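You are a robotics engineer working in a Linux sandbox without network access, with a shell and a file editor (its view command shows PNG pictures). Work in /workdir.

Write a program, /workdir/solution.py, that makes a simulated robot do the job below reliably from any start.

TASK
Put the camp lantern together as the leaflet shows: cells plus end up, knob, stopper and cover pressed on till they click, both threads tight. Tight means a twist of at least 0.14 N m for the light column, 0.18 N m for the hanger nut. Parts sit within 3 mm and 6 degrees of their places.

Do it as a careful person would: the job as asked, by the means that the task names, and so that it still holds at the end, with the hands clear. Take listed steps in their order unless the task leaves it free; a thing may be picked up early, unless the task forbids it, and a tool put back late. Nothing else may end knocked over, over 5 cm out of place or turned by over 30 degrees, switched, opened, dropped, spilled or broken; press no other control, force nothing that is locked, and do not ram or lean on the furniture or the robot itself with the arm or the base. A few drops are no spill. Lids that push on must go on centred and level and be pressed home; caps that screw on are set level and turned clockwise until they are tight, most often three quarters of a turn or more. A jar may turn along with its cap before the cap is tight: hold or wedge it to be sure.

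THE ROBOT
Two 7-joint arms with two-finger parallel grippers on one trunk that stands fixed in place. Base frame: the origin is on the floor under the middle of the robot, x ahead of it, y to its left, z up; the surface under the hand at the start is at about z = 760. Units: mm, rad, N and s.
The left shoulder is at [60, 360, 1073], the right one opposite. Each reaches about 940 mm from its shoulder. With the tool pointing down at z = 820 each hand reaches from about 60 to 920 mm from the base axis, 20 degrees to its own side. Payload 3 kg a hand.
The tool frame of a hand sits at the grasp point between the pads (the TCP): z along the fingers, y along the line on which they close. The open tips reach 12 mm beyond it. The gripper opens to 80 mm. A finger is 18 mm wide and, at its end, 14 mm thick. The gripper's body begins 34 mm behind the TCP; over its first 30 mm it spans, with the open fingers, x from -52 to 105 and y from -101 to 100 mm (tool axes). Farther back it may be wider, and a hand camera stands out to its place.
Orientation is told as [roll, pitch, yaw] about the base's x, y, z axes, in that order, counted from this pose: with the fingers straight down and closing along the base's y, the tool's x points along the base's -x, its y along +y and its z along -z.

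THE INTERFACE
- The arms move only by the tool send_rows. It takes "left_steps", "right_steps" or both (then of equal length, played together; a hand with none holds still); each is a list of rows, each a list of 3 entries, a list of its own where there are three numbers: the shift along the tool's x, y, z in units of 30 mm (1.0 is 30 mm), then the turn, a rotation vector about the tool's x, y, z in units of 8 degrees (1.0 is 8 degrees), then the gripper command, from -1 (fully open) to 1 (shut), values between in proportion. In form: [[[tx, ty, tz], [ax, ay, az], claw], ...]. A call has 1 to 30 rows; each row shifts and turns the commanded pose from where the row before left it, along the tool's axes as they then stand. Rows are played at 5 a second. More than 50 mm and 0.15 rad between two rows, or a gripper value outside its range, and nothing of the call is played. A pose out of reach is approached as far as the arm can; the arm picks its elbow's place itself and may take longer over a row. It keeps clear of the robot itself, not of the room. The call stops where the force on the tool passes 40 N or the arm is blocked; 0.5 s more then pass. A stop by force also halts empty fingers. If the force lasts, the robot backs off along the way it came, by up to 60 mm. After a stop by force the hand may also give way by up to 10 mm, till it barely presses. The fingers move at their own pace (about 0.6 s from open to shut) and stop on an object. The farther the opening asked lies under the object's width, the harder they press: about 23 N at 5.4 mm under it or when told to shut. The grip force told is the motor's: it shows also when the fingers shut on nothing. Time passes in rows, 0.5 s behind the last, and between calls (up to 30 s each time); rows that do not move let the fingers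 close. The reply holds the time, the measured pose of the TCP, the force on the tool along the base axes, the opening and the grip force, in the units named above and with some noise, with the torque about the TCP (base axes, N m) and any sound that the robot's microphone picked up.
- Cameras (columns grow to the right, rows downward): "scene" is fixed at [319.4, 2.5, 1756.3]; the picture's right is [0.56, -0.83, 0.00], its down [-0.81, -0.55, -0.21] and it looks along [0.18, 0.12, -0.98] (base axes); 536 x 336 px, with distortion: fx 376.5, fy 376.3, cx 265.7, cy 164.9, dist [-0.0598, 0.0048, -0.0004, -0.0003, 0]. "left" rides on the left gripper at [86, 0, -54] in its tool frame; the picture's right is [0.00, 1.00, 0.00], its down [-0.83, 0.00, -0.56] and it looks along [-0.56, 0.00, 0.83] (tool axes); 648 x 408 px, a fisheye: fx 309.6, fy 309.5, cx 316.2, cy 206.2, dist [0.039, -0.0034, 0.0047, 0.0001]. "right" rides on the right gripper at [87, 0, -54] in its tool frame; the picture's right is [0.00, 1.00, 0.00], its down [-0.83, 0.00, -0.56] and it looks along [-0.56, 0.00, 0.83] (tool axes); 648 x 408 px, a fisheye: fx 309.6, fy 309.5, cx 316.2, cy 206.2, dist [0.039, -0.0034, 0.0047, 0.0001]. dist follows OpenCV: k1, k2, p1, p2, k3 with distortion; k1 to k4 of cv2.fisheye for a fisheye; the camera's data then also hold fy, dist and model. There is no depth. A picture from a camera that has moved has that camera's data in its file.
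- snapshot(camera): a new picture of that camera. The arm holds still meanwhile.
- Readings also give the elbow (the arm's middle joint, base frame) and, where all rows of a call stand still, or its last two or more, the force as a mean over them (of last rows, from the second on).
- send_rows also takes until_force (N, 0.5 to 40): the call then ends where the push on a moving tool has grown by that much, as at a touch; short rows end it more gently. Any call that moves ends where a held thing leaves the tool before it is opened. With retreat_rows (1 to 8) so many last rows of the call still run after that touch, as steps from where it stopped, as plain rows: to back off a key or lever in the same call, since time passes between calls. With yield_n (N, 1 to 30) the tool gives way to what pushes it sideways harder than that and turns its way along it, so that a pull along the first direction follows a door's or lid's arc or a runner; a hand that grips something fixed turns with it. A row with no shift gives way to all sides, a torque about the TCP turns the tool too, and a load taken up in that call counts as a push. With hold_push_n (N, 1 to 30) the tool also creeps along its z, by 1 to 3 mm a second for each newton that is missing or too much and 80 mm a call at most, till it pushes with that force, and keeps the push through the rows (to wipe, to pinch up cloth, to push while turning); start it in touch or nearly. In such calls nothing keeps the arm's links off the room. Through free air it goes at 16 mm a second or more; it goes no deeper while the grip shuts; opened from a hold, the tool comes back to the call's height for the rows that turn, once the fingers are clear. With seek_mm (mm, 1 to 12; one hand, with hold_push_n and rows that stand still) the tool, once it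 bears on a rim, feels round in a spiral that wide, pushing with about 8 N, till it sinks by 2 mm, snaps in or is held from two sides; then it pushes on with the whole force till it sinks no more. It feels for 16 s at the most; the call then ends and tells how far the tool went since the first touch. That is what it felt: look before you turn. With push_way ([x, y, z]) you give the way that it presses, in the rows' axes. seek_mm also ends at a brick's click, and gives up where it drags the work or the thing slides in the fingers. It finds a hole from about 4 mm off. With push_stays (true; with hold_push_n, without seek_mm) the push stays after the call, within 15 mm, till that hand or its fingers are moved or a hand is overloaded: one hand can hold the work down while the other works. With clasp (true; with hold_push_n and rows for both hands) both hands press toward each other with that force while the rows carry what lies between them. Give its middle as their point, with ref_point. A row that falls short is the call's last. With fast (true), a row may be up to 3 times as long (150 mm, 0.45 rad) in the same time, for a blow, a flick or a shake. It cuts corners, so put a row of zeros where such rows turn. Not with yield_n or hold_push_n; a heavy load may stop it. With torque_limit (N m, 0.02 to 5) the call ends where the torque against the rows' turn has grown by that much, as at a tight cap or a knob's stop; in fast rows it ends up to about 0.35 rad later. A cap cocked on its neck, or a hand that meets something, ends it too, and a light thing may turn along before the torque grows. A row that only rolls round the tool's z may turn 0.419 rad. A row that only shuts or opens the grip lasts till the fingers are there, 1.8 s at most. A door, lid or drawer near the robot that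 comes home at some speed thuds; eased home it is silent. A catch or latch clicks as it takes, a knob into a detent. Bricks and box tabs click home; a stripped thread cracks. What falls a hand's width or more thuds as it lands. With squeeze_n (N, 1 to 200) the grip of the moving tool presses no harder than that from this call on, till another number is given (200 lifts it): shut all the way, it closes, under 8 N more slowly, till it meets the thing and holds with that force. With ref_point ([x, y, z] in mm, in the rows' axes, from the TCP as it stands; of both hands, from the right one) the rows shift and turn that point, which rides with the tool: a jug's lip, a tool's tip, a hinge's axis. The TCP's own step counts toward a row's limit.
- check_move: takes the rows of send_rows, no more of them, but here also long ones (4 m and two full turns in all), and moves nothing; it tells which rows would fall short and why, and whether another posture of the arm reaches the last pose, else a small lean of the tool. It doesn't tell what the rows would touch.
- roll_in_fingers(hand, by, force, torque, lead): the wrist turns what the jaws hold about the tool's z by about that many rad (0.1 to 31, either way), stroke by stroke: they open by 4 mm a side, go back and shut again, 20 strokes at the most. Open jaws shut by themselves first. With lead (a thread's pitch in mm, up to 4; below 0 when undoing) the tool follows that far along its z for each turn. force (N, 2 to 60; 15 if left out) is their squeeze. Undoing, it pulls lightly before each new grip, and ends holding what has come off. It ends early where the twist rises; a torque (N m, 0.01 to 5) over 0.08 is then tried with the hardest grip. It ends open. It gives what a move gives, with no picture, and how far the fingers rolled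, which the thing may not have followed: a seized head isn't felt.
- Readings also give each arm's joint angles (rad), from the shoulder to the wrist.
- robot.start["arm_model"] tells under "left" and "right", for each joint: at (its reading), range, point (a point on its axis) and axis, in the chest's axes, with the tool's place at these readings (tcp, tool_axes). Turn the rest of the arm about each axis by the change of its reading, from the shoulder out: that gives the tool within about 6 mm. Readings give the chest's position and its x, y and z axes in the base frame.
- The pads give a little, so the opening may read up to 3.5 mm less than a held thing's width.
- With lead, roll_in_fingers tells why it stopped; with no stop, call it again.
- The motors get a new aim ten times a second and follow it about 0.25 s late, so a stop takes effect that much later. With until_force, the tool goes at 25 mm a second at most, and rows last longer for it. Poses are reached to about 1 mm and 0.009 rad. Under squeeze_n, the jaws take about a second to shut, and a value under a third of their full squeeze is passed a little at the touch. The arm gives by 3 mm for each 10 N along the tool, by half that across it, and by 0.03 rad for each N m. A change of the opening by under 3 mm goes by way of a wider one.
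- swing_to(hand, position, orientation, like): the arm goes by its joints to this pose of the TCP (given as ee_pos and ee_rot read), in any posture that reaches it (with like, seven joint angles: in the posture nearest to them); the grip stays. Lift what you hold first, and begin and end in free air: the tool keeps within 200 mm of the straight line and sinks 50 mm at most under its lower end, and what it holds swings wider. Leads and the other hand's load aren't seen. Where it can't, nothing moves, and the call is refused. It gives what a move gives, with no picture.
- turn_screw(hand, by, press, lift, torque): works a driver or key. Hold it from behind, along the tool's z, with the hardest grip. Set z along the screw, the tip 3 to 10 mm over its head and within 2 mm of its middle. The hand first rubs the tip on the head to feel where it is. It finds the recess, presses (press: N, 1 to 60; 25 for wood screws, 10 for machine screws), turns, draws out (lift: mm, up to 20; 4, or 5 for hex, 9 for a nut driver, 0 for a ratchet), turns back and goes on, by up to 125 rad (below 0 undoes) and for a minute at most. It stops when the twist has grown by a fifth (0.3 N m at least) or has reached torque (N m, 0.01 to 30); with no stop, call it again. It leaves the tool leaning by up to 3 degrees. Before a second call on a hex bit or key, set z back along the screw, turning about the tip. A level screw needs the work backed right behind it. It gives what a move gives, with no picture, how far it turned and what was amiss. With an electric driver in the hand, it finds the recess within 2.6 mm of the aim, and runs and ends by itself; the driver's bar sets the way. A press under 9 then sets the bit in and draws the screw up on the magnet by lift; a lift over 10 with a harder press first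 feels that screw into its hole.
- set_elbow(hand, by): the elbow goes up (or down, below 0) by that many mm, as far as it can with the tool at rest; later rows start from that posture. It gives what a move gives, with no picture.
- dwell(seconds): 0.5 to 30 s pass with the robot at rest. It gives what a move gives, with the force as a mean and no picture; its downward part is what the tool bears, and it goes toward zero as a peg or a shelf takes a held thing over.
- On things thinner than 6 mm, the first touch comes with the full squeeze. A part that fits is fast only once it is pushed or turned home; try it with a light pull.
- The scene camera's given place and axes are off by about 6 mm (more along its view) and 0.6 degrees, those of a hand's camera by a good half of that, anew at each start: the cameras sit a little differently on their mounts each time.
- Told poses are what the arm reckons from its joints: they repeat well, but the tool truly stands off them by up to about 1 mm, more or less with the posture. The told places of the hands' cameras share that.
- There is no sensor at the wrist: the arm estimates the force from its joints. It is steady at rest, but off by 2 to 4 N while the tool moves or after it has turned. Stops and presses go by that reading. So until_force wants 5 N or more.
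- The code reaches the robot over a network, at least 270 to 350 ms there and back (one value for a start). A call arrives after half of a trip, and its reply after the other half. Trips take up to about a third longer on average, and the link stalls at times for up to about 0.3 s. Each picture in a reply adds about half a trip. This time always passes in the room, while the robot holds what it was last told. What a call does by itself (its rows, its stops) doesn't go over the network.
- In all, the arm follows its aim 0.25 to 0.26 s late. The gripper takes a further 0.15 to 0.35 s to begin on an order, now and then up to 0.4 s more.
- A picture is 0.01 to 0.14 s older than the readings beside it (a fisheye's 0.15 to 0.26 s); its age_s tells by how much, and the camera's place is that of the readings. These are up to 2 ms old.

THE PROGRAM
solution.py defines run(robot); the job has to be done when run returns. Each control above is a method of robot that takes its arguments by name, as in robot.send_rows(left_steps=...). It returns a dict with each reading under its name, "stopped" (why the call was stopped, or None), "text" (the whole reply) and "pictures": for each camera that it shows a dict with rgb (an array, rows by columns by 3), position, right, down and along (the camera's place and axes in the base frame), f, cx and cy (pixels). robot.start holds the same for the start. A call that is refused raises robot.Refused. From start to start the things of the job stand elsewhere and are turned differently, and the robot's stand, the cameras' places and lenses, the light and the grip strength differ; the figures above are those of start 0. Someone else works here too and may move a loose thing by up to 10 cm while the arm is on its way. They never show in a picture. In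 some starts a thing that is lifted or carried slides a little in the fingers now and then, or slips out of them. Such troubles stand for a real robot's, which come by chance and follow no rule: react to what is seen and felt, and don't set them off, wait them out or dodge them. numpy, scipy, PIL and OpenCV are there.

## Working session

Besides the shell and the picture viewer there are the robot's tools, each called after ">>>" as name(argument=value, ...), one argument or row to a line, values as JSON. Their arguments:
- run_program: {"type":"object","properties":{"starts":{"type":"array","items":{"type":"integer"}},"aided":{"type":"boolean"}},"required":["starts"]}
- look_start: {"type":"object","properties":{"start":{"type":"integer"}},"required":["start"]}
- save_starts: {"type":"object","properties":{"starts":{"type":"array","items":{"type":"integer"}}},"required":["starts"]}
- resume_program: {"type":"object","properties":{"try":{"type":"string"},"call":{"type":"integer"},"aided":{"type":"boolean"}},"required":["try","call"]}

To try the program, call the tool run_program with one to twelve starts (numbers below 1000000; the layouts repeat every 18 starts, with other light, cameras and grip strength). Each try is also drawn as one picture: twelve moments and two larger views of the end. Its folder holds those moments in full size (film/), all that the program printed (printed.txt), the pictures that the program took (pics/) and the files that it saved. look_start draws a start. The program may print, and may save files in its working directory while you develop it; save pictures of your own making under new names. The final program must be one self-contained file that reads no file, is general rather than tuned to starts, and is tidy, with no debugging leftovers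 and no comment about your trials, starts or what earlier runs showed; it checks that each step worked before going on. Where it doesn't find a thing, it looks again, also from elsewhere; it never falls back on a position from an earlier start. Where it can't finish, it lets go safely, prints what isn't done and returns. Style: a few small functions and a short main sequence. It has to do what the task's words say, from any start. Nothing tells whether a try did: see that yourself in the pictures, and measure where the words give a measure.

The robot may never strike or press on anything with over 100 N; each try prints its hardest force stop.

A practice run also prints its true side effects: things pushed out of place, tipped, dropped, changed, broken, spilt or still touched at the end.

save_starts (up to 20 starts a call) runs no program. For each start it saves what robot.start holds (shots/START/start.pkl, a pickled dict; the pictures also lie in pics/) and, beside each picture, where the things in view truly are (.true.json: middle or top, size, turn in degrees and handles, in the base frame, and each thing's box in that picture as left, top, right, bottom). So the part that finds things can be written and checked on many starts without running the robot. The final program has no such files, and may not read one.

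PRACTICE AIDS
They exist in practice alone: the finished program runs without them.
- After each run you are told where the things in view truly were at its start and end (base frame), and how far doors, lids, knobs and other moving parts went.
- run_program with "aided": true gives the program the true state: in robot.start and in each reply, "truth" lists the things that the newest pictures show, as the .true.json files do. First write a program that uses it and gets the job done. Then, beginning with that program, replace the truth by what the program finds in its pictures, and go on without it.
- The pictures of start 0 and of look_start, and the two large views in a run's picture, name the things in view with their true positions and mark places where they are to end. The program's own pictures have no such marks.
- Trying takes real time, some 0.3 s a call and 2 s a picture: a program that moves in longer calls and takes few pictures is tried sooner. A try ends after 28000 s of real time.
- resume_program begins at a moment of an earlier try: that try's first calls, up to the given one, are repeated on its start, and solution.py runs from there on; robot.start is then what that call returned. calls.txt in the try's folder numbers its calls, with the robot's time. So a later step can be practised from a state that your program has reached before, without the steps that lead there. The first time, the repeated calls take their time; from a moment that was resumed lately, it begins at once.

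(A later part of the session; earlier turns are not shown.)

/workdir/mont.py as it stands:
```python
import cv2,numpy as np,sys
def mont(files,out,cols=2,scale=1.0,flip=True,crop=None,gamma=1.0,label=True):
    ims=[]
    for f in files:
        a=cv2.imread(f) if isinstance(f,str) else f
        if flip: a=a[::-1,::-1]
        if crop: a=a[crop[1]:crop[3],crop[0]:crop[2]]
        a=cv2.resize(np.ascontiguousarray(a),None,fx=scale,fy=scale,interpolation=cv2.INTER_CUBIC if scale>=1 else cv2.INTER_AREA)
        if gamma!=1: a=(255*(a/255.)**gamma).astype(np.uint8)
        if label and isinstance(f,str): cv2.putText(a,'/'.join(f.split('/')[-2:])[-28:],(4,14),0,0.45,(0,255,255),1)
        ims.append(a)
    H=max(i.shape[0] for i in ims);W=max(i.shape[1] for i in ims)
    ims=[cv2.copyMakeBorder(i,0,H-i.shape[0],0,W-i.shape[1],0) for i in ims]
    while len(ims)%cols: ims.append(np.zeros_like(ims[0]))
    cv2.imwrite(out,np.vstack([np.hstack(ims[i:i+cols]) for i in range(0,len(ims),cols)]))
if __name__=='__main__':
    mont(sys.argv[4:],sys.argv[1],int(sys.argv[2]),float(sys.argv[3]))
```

View /workdir/v/a.png

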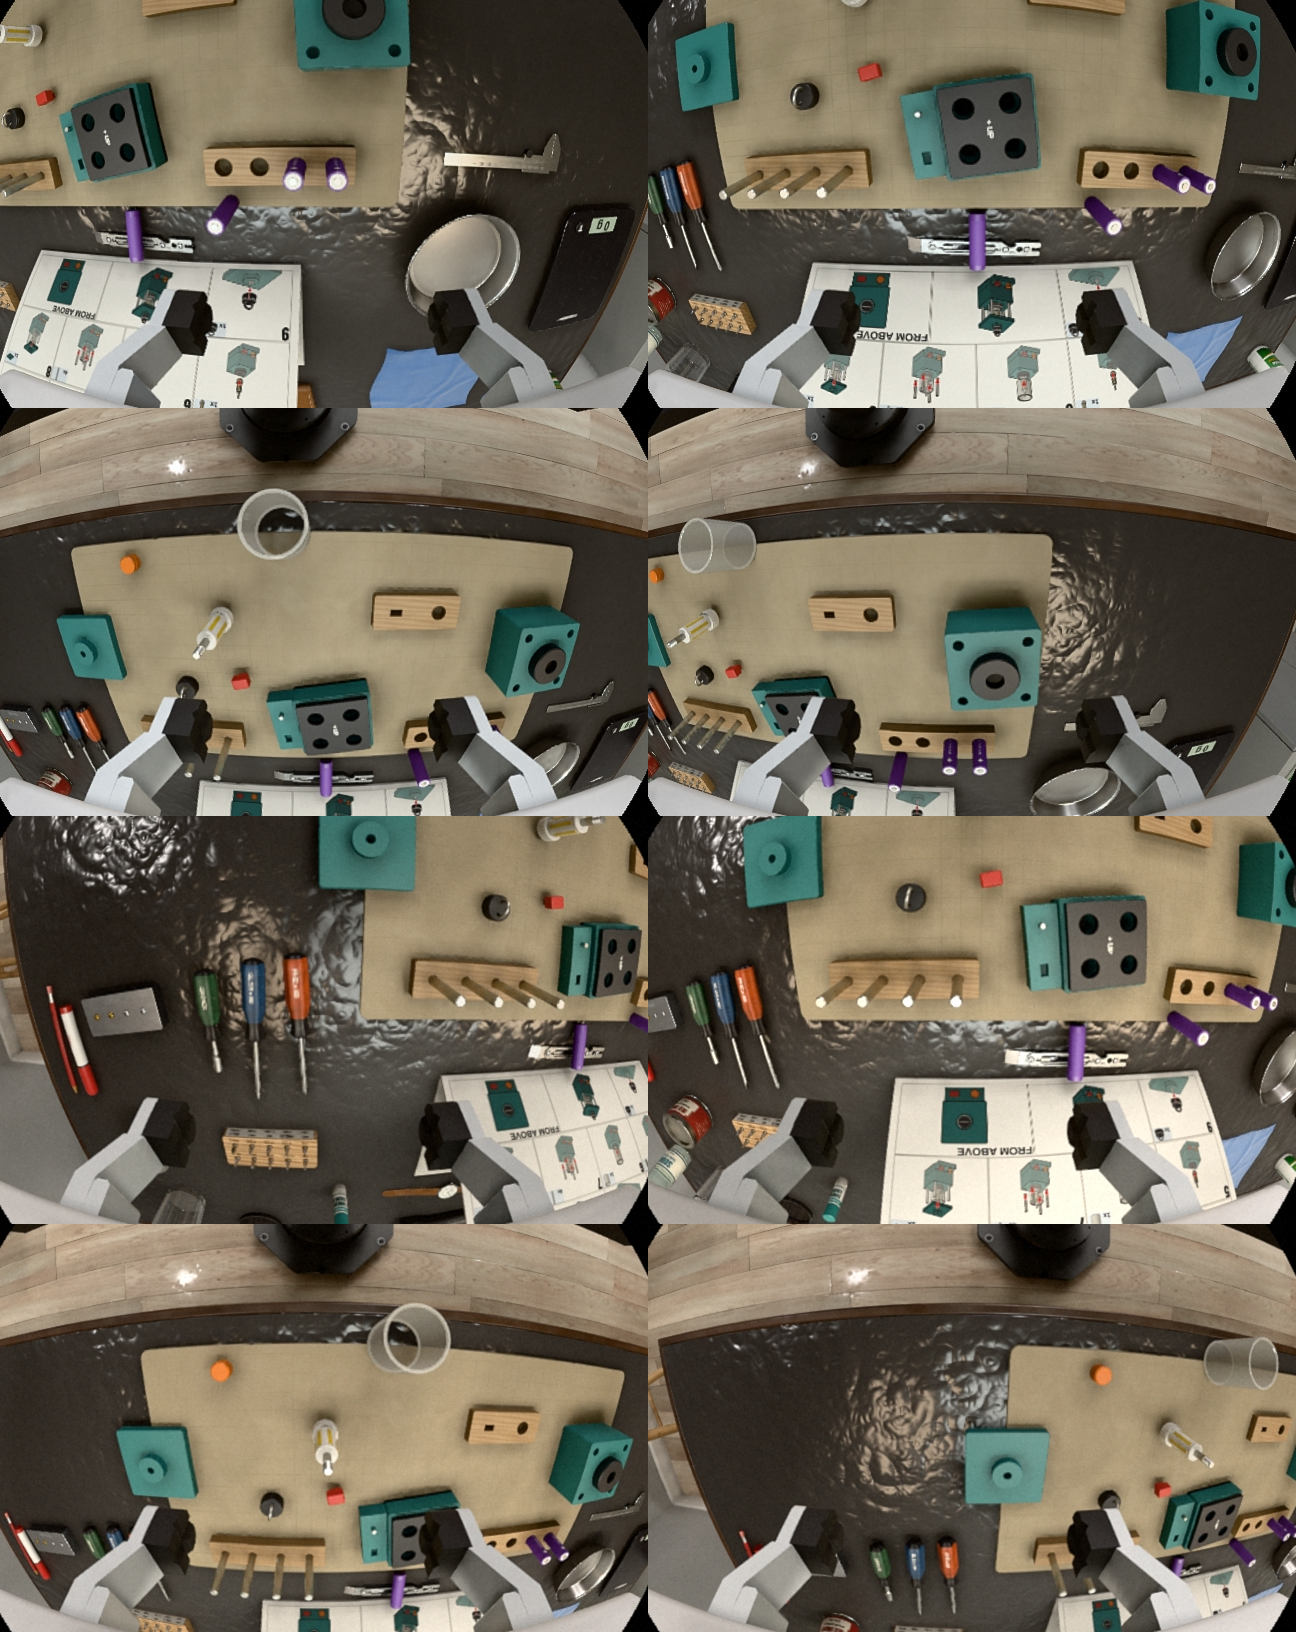

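```bash
cd /workdir && cat src/a_head.py src/b_shapes.py
```

```text
"""Put the camp lantern together as its leaflet shows.

The hand cameras find each part and fit a solid model to its edges. Grasps are chosen so
that the hand clears everything around, every part is measured again in the fingers above
its place, and every step is checked by feel and by sight before the next one begins.
Lengths are in mm, angles in degrees, poses are 4 x 4 matrices in the robot's base frame.
"""
from collections import namedtuple
from functools import lru_cache
from itertools import product

import cv2
import numpy as np
from numpy.linalg import inv, norm
from scipy import ndimage
from scipy.spatial.transform import Rotation


class Trouble(Exception):
    """A step did not work out."""


# ---------------------------------------------------------------- poses

UP = np.array([0.0, 0.0, 1.0])


def shift(x=0.0, y=0.0, z=0.0):
    pose = np.eye(4)
    pose[:3, 3] = x, y, z
    return pose


def turn(x=0.0, y=0.0, z=0.0):
    """The pose that is turned by this rotation vector."""
    pose = np.eye(4)
    pose[:3, :3] = Rotation.from_rotvec([x, y, z], degrees=True).as_matrix()
    return pose


def nudge(step):
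    """The pose for a step of three shifts and three turns."""
    return shift(*step[:3]) @ turn(*step[3:])


def step_of(pose):
    return np.r_[pose[:3, 3], Rotation.from_matrix(pose[:3, :3]).as_rotvec(degrees=True)]


def apply(pose, points):
    return np.asarray(points, float) @ pose[:3, :3].T + pose[:3, 3]


def place_of(pose):
    return pose[:3, 3].copy()


def unit(vectors):
    return vectors / (norm(vectors, axis=-1, keepdims=True) + 1e-9)


def bearing(vector):
    return np.degrees(np.arctan2(vector[1], vector[0]))


def wrap(angle, period=360.0):
    return (angle + period / 2) % period - period / 2


def lean_of(pose):
    """The angle between the z axis of a pose and the vertical."""
    return np.degrees(np.arccos(np.clip(pose[2, 2], -1, 1)))


FINGERS_DOWN = turn(y=180)


# ---------------------------------------------------------------- shapes

# An upright prism: middle x, y, half sides a, b, corner radius r, from z0 to z1, edges rounded by e.
Solid = namedtuple("Solid", "x y a b r z0 z1 e")
# Solids, and rims: further outlines, such as those of holes, that lie in a top face.
Shape = namedtuple("Shape", "solids rims", defaults=[()])
CORNERS = ((1, 1), (-1, 1), (-1, -1), (1, -1))


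def disc(r, z0, z1=None, x=0.0, y=0.0, e=0.0):
    return Solid(x, y, r, r, r, z0, z0 if z1 is None else z1, e)


def box(a, b, z0, z1=None, x=0.0, y=0.0, r=0.2, e=0.0):
    return Solid(x, y, a, b, r, z0, z0 if z1 is None else z1, e)


WELLS = [(21.0 * i, 21.0 * j) for i, j in CORNERS]
ROD_HOLES = [(33.0 * i, 33.0 * j) for i, j in CORNERS]
PIN, SLOT = (-22.0, -63.0), (22.0, -63.0)

SHAPES = {
    "base": Shape((box(46, 46, 0, 30, r=4), box(42.2, 42.2, 30, 38, r=2.3, e=1), box(42, 16, 0, 22, y=-62),
                   disc(2.6, 22, 31, *PIN)),
                  (*(disc(9.75, 38, 38, *at) for at in WELLS), box(6.4, 3.85, 22, 22, *SLOT))),
    "knob": Shape((disc(10, 0, 16, e=0.6),)),
    "stopper": Shape((box(5.8, 3.1, 0, 7.3), box(9.9, 7, 7.3, 21, r=2, e=1.6))),
    "cell": Shape((disc(9.1, 0, 65, e=1),), (disc(7.2, 65),)),
    "cover": Shape((box(46, 46, 0, 58, r=4.5, e=0.7), disc(24.5, 58, 71.8, e=1)),
                   (disc(9, 71.8), *(disc(5.2, 58, 58, *at) for at in ROD_HOLES))),
    "column": Shape((disc(8, 0, 7.5), disc(13.3, 7.5, 22, e=1.5), disc(10, 22, 66), disc(3.8, 66, 93.5))),
    "globe": Shape((disc(28.5, 0, 74),), (disc(25.2, 74),)),
    "rod": Shape((disc(5, 0, 85, e=0.5),)),
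    "roof": Shape((box(46, 46, 0, 12.7, r=4.3, e=0.3), disc(16.7, 12.7, 25, e=0.3)), (disc(4.4, 25),)),
    "nut": Shape((disc(14, 0, 15, e=0.9),)),
}


def gripper(opening):
    """The fingers and the body of a hand, in its tool frame."""
    half = opening / 2
    fingers = [solid for side in (-1, 1) for solid in (
        box(9.2, 7.5, -7, 12, y=side * (half + 7.5)),
        box(10, 6.5, -15, -7, y=side * (half + 14)),
        box(11, 8.5, -34, -15, y=side * (half + 18)))]
    return (*fingers, box(21, 103, -112, -34))


CAMERAS_AND_WRIST = (box(12, 16, -86, -45, x=-43), box(21, 13, -88, -49, x=92), box(30, 6, -104, -72, x=50),
                     disc(48, -260, -104))


@lru_cache(maxsize=None)
def outline(solid, gap):
    """Points about a gap apart round the cross-section of a solid, and their outward normals."""
    core = np.array(CORNERS + CORNERS[:1]) * [solid.a - solid.r, solid.b - solid.r]
    points, angles = [], []
    for k in range(4):
        count = round(solid.r * np.pi / 2 / min(gap, 0.3 * solid.r + 0.6))
        angles += [90 * (k + (i + 0.5) / count) for i in range(count)]
        points += [core[k]] * count
        count = int(np.ceil(norm(core[k + 1] - core[k]) / gap))
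        angles += [90 * (k + 1)] * count
        points += [core[k] + (core[k + 1] - core[k]) * (i + 0.5) / count for i in range(count)]
    normals = np.c_[np.cos(np.radians(angles)), np.sin(np.radians(angles)), np.zeros(len(angles))]
    return np.c_[np.array(points) + [solid.x, solid.y], normals[:, 2]] + solid.r * normals, normals


FACETS = np.r_[[[np.cos(a), np.sin(a), 0] for a in np.arange(12) * np.pi / 12], [UP]]


def screened(solids, eye, points, grow=0.0):
    """Which points lie behind one of the solids, as seen from the eye."""
    along = (points - eye) @ FACETS.T
    along[np.abs(along) < 1e-9] = 1e-9
    hidden = np.zeros(len(points), bool)
    for s in solids:
        half = np.abs(FACETS[:, :2]) @ [s.a - s.r, s.b - s.r] + s.r + grow
        half[-1] = (s.z1 - s.z0) / 2 + grow
        middle = FACETS @ ([s.x, s.y, (s.z0 + s.z1) / 2] - eye)
        near, far = (middle - half) / along, (middle + half) / along
        enter, leave = np.minimum(near, far).max(1), np.maximum(near, far).min(1)
        hidden |= (enter < leave) & (enter < 1) & (leave > 0)
    return hidden


def edges(shape, eye, gap=2.0):
    """Points on those edges of a shape that face the eye, and the way each edge runs."""
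    points, ways = [], []
    for solid in shape.solids + shape.rims:
        ring, normals = outline(solid, gap)
        for z, side in {solid.z0: -1, solid.z1: 1}.items():
            sight = eye - ring - z * UP
            out, over = (sight * normals).sum(1), side * sight[:, 2]
            slant = np.where(out * over < 0, np.arctan2(abs(out), abs(over)), np.pi / 4)[:, None]
            inset = (1 - np.cos(slant)) * normals + (1 - np.sin(slant)) * side * UP
            facing = (out > 0) | (over > 0)
            points.append((ring + z * UP - solid.e * inset)[facing])
            ways.append(np.cross(UP, normals)[facing])
        heights = np.arange(solid.z0 + gap / 2, solid.z1, gap)
        core = np.array(CORNERS) * [solid.a - solid.r, solid.b - solid.r] + [solid.x, solid.y]
        to_core = (core - eye[:2]) @ [1, 1j]
        for side in (-1, 1) if len(heights) and abs(to_core).min() > solid.r * 1.2 else ():
            graze = to_core * np.exp(1j * side * np.arcsin(solid.r / abs(to_core)))
            k = np.argmax(side * np.angle(graze / to_core.mean()))
            touch = side * 1j * solid.r * graze[k] / abs(graze[k])
            points.append(np.r_[core[k] + [touch.real, touch.imag], 0] + heights[:, None] * UP)
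            ways.append(np.tile(UP, (len(heights), 1)))
    points, ways = np.vstack(points), np.vstack(ways)
    seen = ~screened(shape.solids, eye, points, -0.4 - max(solid.e for solid in shape.solids) / 2)
    return points[seen], ways[seen]


def depth_in(solids, points):
    """How deep points lie in the solids; outside of them, minus their distance."""
    depth = np.full(points.shape[:-1], -np.inf)
    for s in solids:
        dx, dy = np.abs(points[..., 0] - s.x) - s.a + s.r, np.abs(points[..., 1] - s.y) - s.b + s.r
        side = np.hypot(np.maximum(dx, 0), np.maximum(dy, 0)) + np.minimum(np.maximum(dx, dy), 0) - s.r
        top = np.maximum(s.z0 - points[..., 2], points[..., 2] - s.z1)
        outside = np.hypot(np.maximum(side, 0), np.maximum(top, 0)) + np.minimum(np.maximum(side, top), 0)
        depth = np.maximum(depth, -outside)
    return depth
```

```bash
cd /workdir && cat src/c_view.py src/d_arm.py
```

```text
# ---------------------------------------------------------------- pictures and model fitting

class View:
    """A hand camera's picture. `mount` corrects the told pose of the camera; `screens` are
    pairs of solids and their pose, the things in the hand's own way."""

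    def __init__(self, picture, mount, screens):
        self.rgb = picture["rgb"].astype(np.float32)
        axes = np.transpose([picture["right"], picture["down"], picture["along"]])
        self.told = shift(*picture["position"]) @ turn(*Rotation.from_matrix(axes).as_rotvec(degrees=True))
        self.focal, self.centre = np.array([picture["f"], picture["fy"]]), np.array([picture["cx"], picture["cy"]])
        self.lens = np.r_[picture["dist"][3::-1], 1.0]
        self.mount, self.screens = mount, screens

    @property
    def pose(self):
        return self.told @ self.mount

    def pixels(self, local):
        """Where points given in the camera's own frame show."""
        radius = np.hypot(local[..., 0], local[..., 1]) + 1e-9
        angle = np.arctan2(radius, local[..., 2])
        return local[..., :2] * (angle * np.polyval(self.lens, angle ** 2) / radius)[..., None] * self.focal + self.centre

    def project(self, points):
        return self.pixels(apply(inv(self.pose), points))

    def inside(self, pixels, border=4):
        within = (pixels > border) & (pixels < np.array(self.rgb.shape[1::-1]) - border)
        return within.all(-1) & (norm((pixels - self.centre) / self.focal, axis=-1) < 1.05)

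    def shows(self, points, screens=()):
        seen = self.inside(self.project(points))
        for solids, pose in (*self.screens, *screens):
            back = inv(pose)
            seen[seen] = ~screened(solids, apply(back, place_of(self.pose)), apply(back, points[seen]), 1.0)
        return seen


def sample(image, pixels):
    """An image's values at a 2-D array of pixel positions."""
    return cv2.remap(image, pixels.astype(np.float32), None, cv2.INTER_LINEAR, borderMode=cv2.BORDER_REPLICATE)


# Edge points of a model, their pixels, the normals there and the edge strength along these.
Marks = namedtuple("Marks", "view points pixels normals offsets strength")
Fit = namedtuple("Fit", "pose support count")


def mark_edges(view, shape, pose, reach, screens=()):
    """Read the picture across each visible edge of a shape, up to `reach` pixels to either side."""
    points, ways = edges(shape, apply(inv(pose), place_of(view.pose)))
    pixels = view.project(apply(pose, points))
    runs = view.project(apply(pose, points + 0.1 * ways)) - pixels
    seen = view.shows(apply(pose, points), screens) & (norm(runs, axis=1) > 0.02)
    points, pixels, runs = points[seen], pixels[seen], unit(runs[seen])
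    normals = runs[:, ::-1] * [1, -1]
    offsets = np.arange(-np.ceil(reach) - 1, np.ceil(reach) + 1.1, 0.5)
    if not seen.any():
        return Marks(view, points, pixels, normals, offsets[1:-1], np.zeros((0, len(offsets) - 2)))
    lines = pixels[:, None] + normals[:, None] * offsets[:, None]
    colours = sum(sample(view.rgb, lines + side * runs[:, None]) for side in (-1, 0, 1)) / 3
    slopes = ndimage.gaussian_filter1d(colours[:, 2:] - colours[:, :-2], 1.0, axis=1)
    return Marks(view, points, pixels, normals, offsets[1:-1], norm(slopes, axis=2))


def nearest_edges(marks, reach):
    """Offset and weight of the likeliest edge along each normal."""
    g = marks.strength
    peaks = (g[:, 1:-1] >= g[:, 2:]) & (g[:, 1:-1] > g[:, :-2])
    appeal = peaks * np.sqrt(g[:, 1:-1]) * np.exp(-0.5 * (marks.offsets[1:-1] / (0.7 * reach)) ** 2)
    rows, best = np.arange(len(g)), appeal.argmax(1) + 1
    before, top, after = g[rows, best - 1], g[rows, best], g[rows, best + 1]
    offset = marks.offsets[best] + np.clip(0.25 * (before - after) / np.minimum(before - 2 * top + after, -1e-6), -1, 1)
    return offset, peaks.any(1) * top ** 2 / (top ** 2 + 7.0 ** 2)


def drift(marks, pose, axes):
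    """How far each mark moves along its normal for a small step of the shape in these axes."""
    steps = [axes @ nudge(0.05 * step) @ inv(axes) @ pose for step in np.eye(6)]
    moved = marks.view.project(np.array([apply(step, marks.points) for step in steps]))
    return ((moved - marks.pixels) * marks.normals).sum(-1).T / 0.05


def search(shape, pose, views, axes, steps, screens=()):
    """Of the given small steps, take the one that lays the shape's edges best on those seen."""
    score, count = np.zeros(len(steps)), 0
    for view in views:
        scale = view.focal[0] / norm(place_of(view.pose) - place_of(axes))
        marks = mark_edges(view, shape, pose, 1.6 * scale * np.abs(steps[:, :3]).max() + 8, screens)
        gain = marks.strength / (marks.strength + 12)
        gain = ndimage.maximum_filter1d(gain, 3, axis=1) - ndimage.uniform_filter1d(gain, 25, axis=1)
        index = np.rint(2 * (drift(marks, pose, axes) @ steps.T - marks.offsets[0])).astype(int)
        score += np.take_along_axis(gain, index.clip(0, gain.shape[1] - 1), 1).sum(0)
        count += len(gain)
    return axes @ nudge(steps[score.argmax()]) @ inv(axes) @ pose, score.max() / max(count, 1)


def grid(*spans, pitch=1.0):
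    """All steps within these spans of the six degrees of freedom."""
    return np.array(list(product(*(np.arange(-(s // pitch), s // pitch + 1) * pitch for s in spans))))


def refine(shape, pose, views, axes, spread, screens=(), expected=None):
    """Fit the pose to the edges nearby. `spread` tells, in `axes`, how far it may differ from the expected."""
    expected = pose if expected is None else expected
    stiffness = np.diag(1 / np.square(spread, dtype=float))
    for reach in (4, 3, 2, 2):
        marks = [mark_edges(view, shape, pose, reach, screens) for view in views]
        slope = np.vstack([drift(m, pose, axes) for m in marks])
        offset, weight = np.hstack([nearest_edges(m, reach) for m in marks])
        away, step = step_of(inv(axes) @ pose @ inv(expected) @ axes), np.zeros(6)
        for _ in range(5):
            trust = 0.5 * weight / (1 + ((offset - slope @ step) / (0.3 * reach)) ** 2)
            step = np.linalg.solve(slope.T * trust @ slope + stiffness, slope.T * trust @ offset - stiffness @ away)
        pose = axes @ nudge(step) @ inv(axes) @ pose
    return Fit(pose, np.sum(weight * (np.abs(offset - slope @ step) < 1.2)) / max(len(weight), 1), len(weight))


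def fit_mount(shape, pose, views):
    """Adjust the mount that these views of one thing share, along with the thing's pose."""
    mount, stiffness = views[0].mount, np.diag(1 / np.square([4, 4, 4, 0.5, 0.5, 0.5] + [1e3] * 6))
    for reach in (6, 4, 3, 2, 2):
        marks = [mark_edges(view, shape, pose, reach) for view in views]
        slope = np.vstack([np.c_[-drift(m, pose, m.view.pose), drift(m, pose, pose)] for m in marks])
        offset, weight = np.hstack([nearest_edges(m, reach) for m in marks])
        away, step = np.r_[step_of(mount), np.zeros(6)], np.zeros(12)
        for _ in range(6):
            trust = 0.2 * weight / (1 + ((offset - slope @ step) / (0.3 * reach)) ** 2)
            step = np.linalg.solve(slope.T * trust @ slope + stiffness, slope.T * trust @ offset - stiffness @ away)
        mount[:] = mount @ nudge(step[:6])
        pose = pose @ nudge(step[6:])
    return Fit(pose, np.sum(weight * (np.abs(offset - slope @ step) < 1.2)) / max(len(weight), 1), len(weight))


# ---------------------------------------------------------------- the arms

class Arm:
    """An arm with its hand and its camera."""

    def __init__(self, robot, side):
        self.robot, self.side, self.sign = robot, side, {"left": 1, "right": -1}[side]
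        self.shoulder = np.array([60.0, 360.0 * self.sign, 1073.0])
        self.mount, self.claw = np.eye(4), -1.0
        self.note(robot.start)

    def note(self, reply):
        def reading(name):
            return reply[f"{self.side}_{name}"]
        angles = Rotation.from_euler("xyz", reading("ee_rot")).as_rotvec(degrees=True)
        self.pose = shift(*reading("ee_pos")) @ turn(*angles) @ FINGERS_DOWN
        self.width, self.force = reading("width"), np.array(reading("ft_force"))
        self.stopped, self.text = reply["stopped"], reply["text"]

    def easy_heading(self, place):
        """The heading of the tool at which the wrist is in the middle of its range."""
        return bearing(place - self.shoulder) - 45 * self.sign

    def split(self, pose):
        """A pose as six numbers that can be blended: place, lean, and heading within the wrist's range."""
        lean = unit(np.cross(-UP, pose[:3, 2])) * lean_of(pose @ FINGERS_DOWN)
        heading, easy = bearing((turn(*-lean) @ pose @ FINGERS_DOWN)[:2, 0]), self.easy_heading(place_of(pose))
        return np.r_[place_of(pose), lean[:2], easy + wrap(heading - easy)]

    def strain(self, pose):
        """How near a pose is to the limits of arm and wrist: 0 is easy, 1 is out of reach."""
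        x, y, z = apply(inv(pose), self.shoulder)
        stretch = np.hypot(np.hypot(x, y) - 88, z + 207)
        roll = abs(self.split(pose)[5] - self.easy_heading(place_of(pose)))
        return max((stretch - 600) / 112, (roll - 90) / 60, 0)

    def rows(self, goals, stride):
        rows, here = [], self.pose
        for goal in goals:
            start, way = self.split(here), self.split(goal) - self.split(here)
            count = int(max(norm(way[:3]) / stride, (norm(way[3:5]) + abs(way[5])) / 8.4)) + 1
            for blend in start + np.outer(np.arange(1, count + 1) / count, way):
                there = shift(*blend[:3]) @ turn(*blend[3:5]) @ turn(z=blend[5]) @ FINGERS_DOWN
                step, here = step_of(inv(here) @ there), there
                rows.append([(step[:3] / 30).tolist(), (step[3:] / 8).tolist(), self.claw])
        return rows

    def play(self, rows, **options):
        """Play rows, in as many calls as it takes. False if they were stopped."""
        for first in range(0, len(rows), 30):
            self.note(self.robot.send_rows(**{self.side + "_steps": rows[first:first + 30]}, **options))
            if self.stopped or "out of reach" in self.text:
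                return False
        return True

    def move(self, *goals, stride=48.0, **options):
        return self.play(self.rows(goals, stride), **options)

    def stand(self, count=1, **options):
        return self.play([[[0, 0, 0], [0, 0, 0], self.claw]] * count, **options)

    def open(self, width):
        self.claw = 1 - min(width, 80) / 40
        self.stand()

    def look(self):
        picture = self.robot.snapshot(camera=self.side)["pictures"][self.side]
        return View(picture, self.mount, [(gripper(self.width), self.pose)])


def sight(point, heading, pitch, distance):
    """The pose of the tool from which its camera looks at a point."""
    return shift(*point) @ turn(z=heading) @ turn(y=pitch) @ FINGERS_DOWN @ shift(0.56 * distance - 86, 0, 54 - 0.83 * distance)
```

```bash
cd /workdir && cat solution.py && cat exp.py dev.py
```

```text
import sys; sys.path.insert(0,'/workdir')
from exp import *
def run(robot):
    arms=[Arm(robot,s) for s in('left','right')];things={};shots=[]
    def shot(a,tag):
        r=robot.snapshot(camera=a.side)
        for t in r['truth']: things[(t['name'],tuple(t['centre']))]=t
        shots.append((tag,a.side,r['pictures'][a.side],a.pose,a.width))
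    def park(a): a.move(shift(350,450*a.sign,1050)@FINGERS_DOWN)
    park(arms[1])
    for a,ys,name in zip(arms,((330,90),(-270,-30)),('battery cover','lantern roof')):
        for x,y in ((690,ys[0]),(690,ys[1]),(460,ys[1]),(460,ys[0])):
            a.move(sight((x,y,766),0,12,340));shot(a,'survey')
        t=[t for t in things.values() if t['name']==name][0]
        c=np.r_[t['centre'][:2],t['foot_top_z'][1]-13];e=a.easy_heading(c)
        for h,p in ((100,0),(35,25),(-30,-5),(-100,15)):
            d=190 if a.sign>0 else 230
            while a.strain(sight(c,e+h*a.sign,p,d))>.9: p-=5
            g=sight(c,e+h*a.sign,p,d);g[2,3]=max(g[2,3],895)
            a.move(g);shot(a,'cal')
        a.move(shift(z=100)@a.pose);park(a)
    a.claw=1
    for k in ({},dict(squeeze_n=30),dict(squeeze_n=60),dict(squeeze_n=200)):
        a.open(20);a.claw=1;a.stand(8,**k);print(k,[l for l in a.text.split("\n") if "right_finger" in l])
    pickle.dump((shots,list(things.values())),open('shots.pkl','wb'))
import sys,pickle; sys.path.insert(0,'/workdir')
from lantern import *
np.set_printoptions(suppress=True,precision=2,linewidth=200)
NAMES={'lantern base':'base','purple cell':'cell','frosted globe':'globe','guard rod':'rod','lantern roof':'roof','dimmer knob':'knob','port stopper':'stopper','battery cover':'cover','light column':'column','hanger nut':'nut'}
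def pp(T): return f'{np.round(T[:3,3],1)} yaw {bearing(T[:2,0]):.1f} lean {lean_of(T):.1f}'
def truth(robot,cam='scene'):
    out={}
    for t in robot.snapshot(camera=cam)['truth']:
        if t['name'] not in NAMES: continue
        T=shift(*t['centre'][:2],t['foot_top_z'][0])@turn(z=t['yaw'])
        if t['name']=='lantern base': T=T@shift(y=16)
        out.setdefault(NAMES[t['name']],[]).append(T)
    return out
def show(a,tag):
    ex=[l for l in a.text.split('\n') if not l.startswith(('left_','right_','chest','time','left joints','right joints'))]
    ex=[l for l in ex if not l.startswith('stops so far')];print('  ',tag,[l for l in a.text.split('\n') if l.startswith('time')][0],pp(a.pose@FINGERS_DOWN),'F',a.force,'w',a.width,ex)
GRIP={'knob':(14,20),'stopper':(21,20),'cell':(58,18),'cover':(72,49),'column':(63,20),'globe':(72,57),'rod':(79,10),'roof':(26.5,33),'nut':(14,28)}
N=[0]
def look(a,tag):
    v=a.look();N[0]+=1
    pickle.dump((v.rgb.astype(np.uint8),v.told,v.focal,v.centre,v.lens,a.mount.copy(),a.pose,a.width),open(f'v{N[0]:03d}_{tag}.pkl','wb'));return v
def travel(a,goal,z=960):
    up=lambda p: shift(z=max(0,z-p[2,3]))@p
    a.move(up(a.pose),up(goal),goal)
def calibrate(a,name,T):
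    c=apply(T,[0,0,SHAPES[name].solids[0].z1]);e=a.easy_heading(c);vs=[]
    for h,p in ((100,0),(35,25),(-30,-5),(-100,15)):
        while a.strain(sight(c,e+h*a.sign,p,190))>.9: p-=5
        a.move(sight(c,e+h*a.sign,p,190));vs.append(look(a,'cal'));show(a,'cal')
    for v in vs[:1]: T,_=search(SHAPES[name],T,vs,T,grid(4,4,3,0,0,2))
    f=fit_mount(SHAPES[name],T,vs);print('mount',a.side,step_of(a.mount),pp(f.pose),f.support)
def pick(a,name,T,heading,z=960):
    S=SHAPES[name];h,w=GRIP[name];top=max(s.z1 for s in S.solids)+(19 if name=='nut' else 0)
    G=lambda T: shift(*apply(T,[0,0,h]))@turn(z=heading(T))@FINGERS_DOWN
    a.claw=-1
    travel(a,shift(z=110)@G(T),z);v1=look(a,name+'1')
    T,_=search(S,T,[v1],T,grid(4,4,0,0,0,0 if name not in('cover','roof','stopper') else 3))
    T=refine(S,T,[v1],T,[5,5,1,1,1,5]).pose
    a.claw=1-min(w+14,80)/40
    a.move(shift(z=max(top-h,0)+24)@G(T));v2=look(a,name+'2')
    f=refine(S,T,[v1,v2],T,[5,5,1,1,1,5]);T=f.pose;print(name,'at',pp(T),f.support)
    a.move(G(T),stride=10,until_force=15);show(a,'at grip')
    a.claw=1;a.stand();show(a,'shut');held=inv(a.pose)@T
    held[1,3]=0
    a.move(shift(z=30)@a.pose,stride=15)
    return held
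def hover(a,name,held,L,lantern,target,z=960,off=0):
    """target(L): pose of the part just above its rim"""
    goal=lambda: target(L)@inv(held)
    travel(a,shift(z=15)@goal()@shift(x=-off),z);v=look(a,name+'H');show(a,'hover')
    S=SHAPES[name];P=a.pose@held
    f=refine(S,P,[v],a.pose,[1,.3,.7,.3,2,.3]);print('held',step_of(inv(a.pose)@f.pose@inv(held)),f.support,f.count);held=inv(a.pose)@f.pose
    g=refine(lantern,L,[v],L,[3,3,.3,.1,.1,3],[(S.solids,f.pose)]);print('lantern',pp(g.pose),step_of(inv(L)@g.pose),g.support,g.count);L=g.pose
    a.move(shift(z=3)@goal(),stride=10);show(a,'near')
    for k in range(3):
        e=step_of(inv(target(L))@a.pose@held);print('     off',e)
        if norm(e[:2])<.3 or k==2: break
        a.move(shift(z=2-k)@goal())
    return held,L
def rel(a,held,L): return step_of(inv(L)@a.pose@held)
_note=Arm.note
def note(self,reply):
    _note(self,reply)
    for l in reply['text'].split('\n'):
        if l.startswith('heard'): print('      ***',reply['time'],l,[k for k in reply if not k.startswith(('left','right','chest'))] if not hasattr(Arm,'said') else '');Arm.said=1
Arm.note=note
def tr(robot,cam,names):
    print('      ',[(t['name'],t['centre'],t['yaw'],t['tilt'],t['foot_top_z']) for t in robot.snapshot(camera=cam)['truth'] if any(n in t['name'] for n in names)])
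def dz(a,d,n=1,**k):
    r=a.play([[[0,0,d/30/n],[0,0,0],a.claw]]*n,**k);print('     dz',d,a.pose[:3,3],a.force,a.stopped or '');return r
def joined(*placed):
    S,Rm=[],[]
    for name,(x,y,z) in placed:
        mv=lambda s:s._replace(x=s.x+x,y=s.y+y,z0=s.z0+z,z1=s.z1+z)
        S+=map(mv,SHAPES[name].solids);Rm+=map(mv,SHAPES[name].rims)
    return Shape(tuple(S),tuple(Rm))
def spin_for(held,L,want,period=None):
    s=wrap(want-bearing((inv(held)@FINGERS_DOWN)[:2,0])-bearing(L[:2,0]))
    return s if period is None else round(s/period)*period
def sink(a,held,L,depth,F=8,stride=5):
    a.move(shift(z=-depth)@a.pose,stride=stride,until_force=F);show(a,'sink');print('      rel',rel(a,held,L))
def extra(r): return [l for l in r['text'].split('\n') if not l.startswith(('left_','right_','chest','left joints','right joints'))]
import pickle,sys
from lantern import *
import lantern as L
from mont import mont
np.set_printoptions(suppress=True,precision=2,linewidth=200)
def tool_of(d,h):
    T=shift(*d[h+'_ee_pos']);T[:3,:3]=Rotation.from_euler('xyz',d[h+'_ee_rot']).as_matrix()@FINGERS_DOWN[:3,:3];return T
def load(f,mount=None):
    d=pickle.load(open(f,'rb'));h,p=list(d['pictures'].items())[0]
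    v=View(p,np.eye(4) if mount is None else mount,[(gripper(d[h+'_width']),tool_of(d,h))]);v.d=d;v.tool=tool_of(d,h);return v
def overlay(v,items,zoom=3,size=200,gamma=.75,centre=None):
    ms=[mark_edges(v,s,T,2) for s,T in items]
    c=np.vstack([m.pixels for m in ms]) if centre is None else np.array([centre])
    c=(c.min(0)+c.max(0))/2 if len(c) else v.centre
    o=c-size/2
    im=cv2.warpAffine(v.rgb,np.array([[zoom,0,-o[0]*zoom],[0,zoom,-o[1]*zoom]],float),(int(size*zoom),int(size*zoom)),flags=cv2.INTER_CUBIC)
    im=np.ascontiguousarray((255*(im.clip(0,255)/255)**gamma).astype(np.uint8)[...,::-1])
    for m in ms:
        if not len(m.points): continue
        off,w=nearest_edges(m,2)
        for p,a,b in zip(m.pixels,off,w):
            cv2.circle(im,tuple(np.rint((p-o)*zoom).astype(int)),1,(0,255,0) if abs(a)<.7 and b>.4 else (0,0,255),-1)
    return im
def pp(T): return f'{np.round(T[:3,3],1)} yaw {bearing(T[:2,0]):.1f} lean {lean_of(T):.1f}'
def tune(name,shape,pose,views,dims):
    """dims: list of (label, fn(shape,delta)->shape); prints best delta"""
    out=[]
    for lab,fn in dims:
        ds=np.arange(-3,3.01,.25);sc=[]
        for d in ds:
            s=0
            for v in views:
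                m=mark_edges(v,fn(shape,d),pose,1)
                if len(m.points):
                    g=m.strength[:,len(m.offsets)//2];s+=(g/(g+25)).sum()/len(g)
            sc.append(s)
        sc=np.array(sc);out.append('%s %+.2f (%.3f)'%(lab,ds[sc.argmax()],(sc.max()-np.median(sc))/len(views)))
    print('  ',name,'; '.join(out))
def ed(*mods):
    def fn(shape,d):
        S=[list(shape.solids),list(shape.rims)]
        for grp,i,fields in mods:
            s=S[grp][i];S[grp][i]=s._replace(**{f:getattr(s,f)+d for f in fields.split()})
        return Shape(tuple(S[0]),tuple(S[1]))
    return fn
from scipy.spatial import cKDTree
def fitdims(make,p0,sets,free_mount=False,prior=2.0,iters=6):
    """sets: list of [pose, views, spread]; make(**p)->Shape"""
    p=dict(p0);keys=list(p)
    for it in range(iters):
        S=make(**p);rows=[];n=len(keys)+6*len(sets);reach=3 if it<2 else 2
        for k,(T,vs,sp) in enumerate(sets):
            for v in vs:
                m=mark_edges(v,S,T,reach)
                if not len(m.points): continue
                J=np.zeros((len(m.points),n));J[:,len(keys)+6*k:len(keys)+6*k+6]=drift(m,T,T);eye=apply(inv(T),place_of(v.pose))
                for j,key in enumerate(keys):
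                    q=dict(p);q[key]+=.05;P,W=edges(make(**q),eye);d,i=cKDTree(np.c_[P,abs(W)*3]).query(np.c_[m.points,abs(edges(S,eye)[1][cKDTree(edges(S,eye)[0]).query(m.points)[1]])*3])
                    J[:,j]=np.where(d<.12,((v.project(apply(T,P[i]))-m.pixels)*m.normals).sum(1)/.05,0)
                rows.append((J,*nearest_edges(m,reach)))
        J=np.vstack([r[0] for r in rows]);o=np.hstack([r[1] for r in rows]);w=np.hstack([r[2] for r in rows])
        K=np.diag(1/np.square([prior]*len(keys)+[x for s in sets for x in s[2]]));st=np.zeros(n)
        away=np.r_[[p[k]-p0[k] for k in keys],np.zeros(n-len(keys))]
        for _ in range(6):
            t=.5*w/(1+((o-J@st)/.5)**2);A=J.T*t@J+K;st=np.linalg.solve(A,J.T*t@o-K@away)
        for j,key in enumerate(keys): p[key]+=st[j]
        for k,s in enumerate(sets): s[0]=s[0]@nudge(st[len(keys)+6*k:][:6])
    sd=np.sqrt(np.diag(np.linalg.inv(A)))
    print('  ',' '.join(f'{k}={p[k]:.2f}({sd[j]:.1f})' for j,k in enumerate(keys)),'| med res %.2f'%np.median(abs(o-J@st)[w>.5]),[pp(s[0]) for s in sets][:2])
    return make(**p)
def loadv(f):
    rgb,told,focal,centre,lens,mount,pose,width=pickle.load(open(f,'rb'))[:8]
    v=View.__new__(View);v.rgb=rgb.astype(np.float32);v.told=told;v.focal=focal;v.centre=centre;v.lens=lens;v.mount=mount;v.screens=[(gripper(width),pose)];v.tool=pose;return v
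def bgr(v): return np.ascontiguousarray(v.rgb.astype(np.uint8)[...,::-1])
import glob
def shots(s):
    sh,things=pickle.load(open(glob.glob(f'runs/02[89]_start{s}/shots.pkl')[0],'rb'));mounts={'left':np.eye(4),'right':np.eye(4)};vs=[]
    for tag,side,p,pose,w in sh:
        v=View(p,mounts[side],[(gripper(w),pose)]);v.tag=tag;v.side=side;v.tool=pose;vs.append(v)
    return vs,things
```

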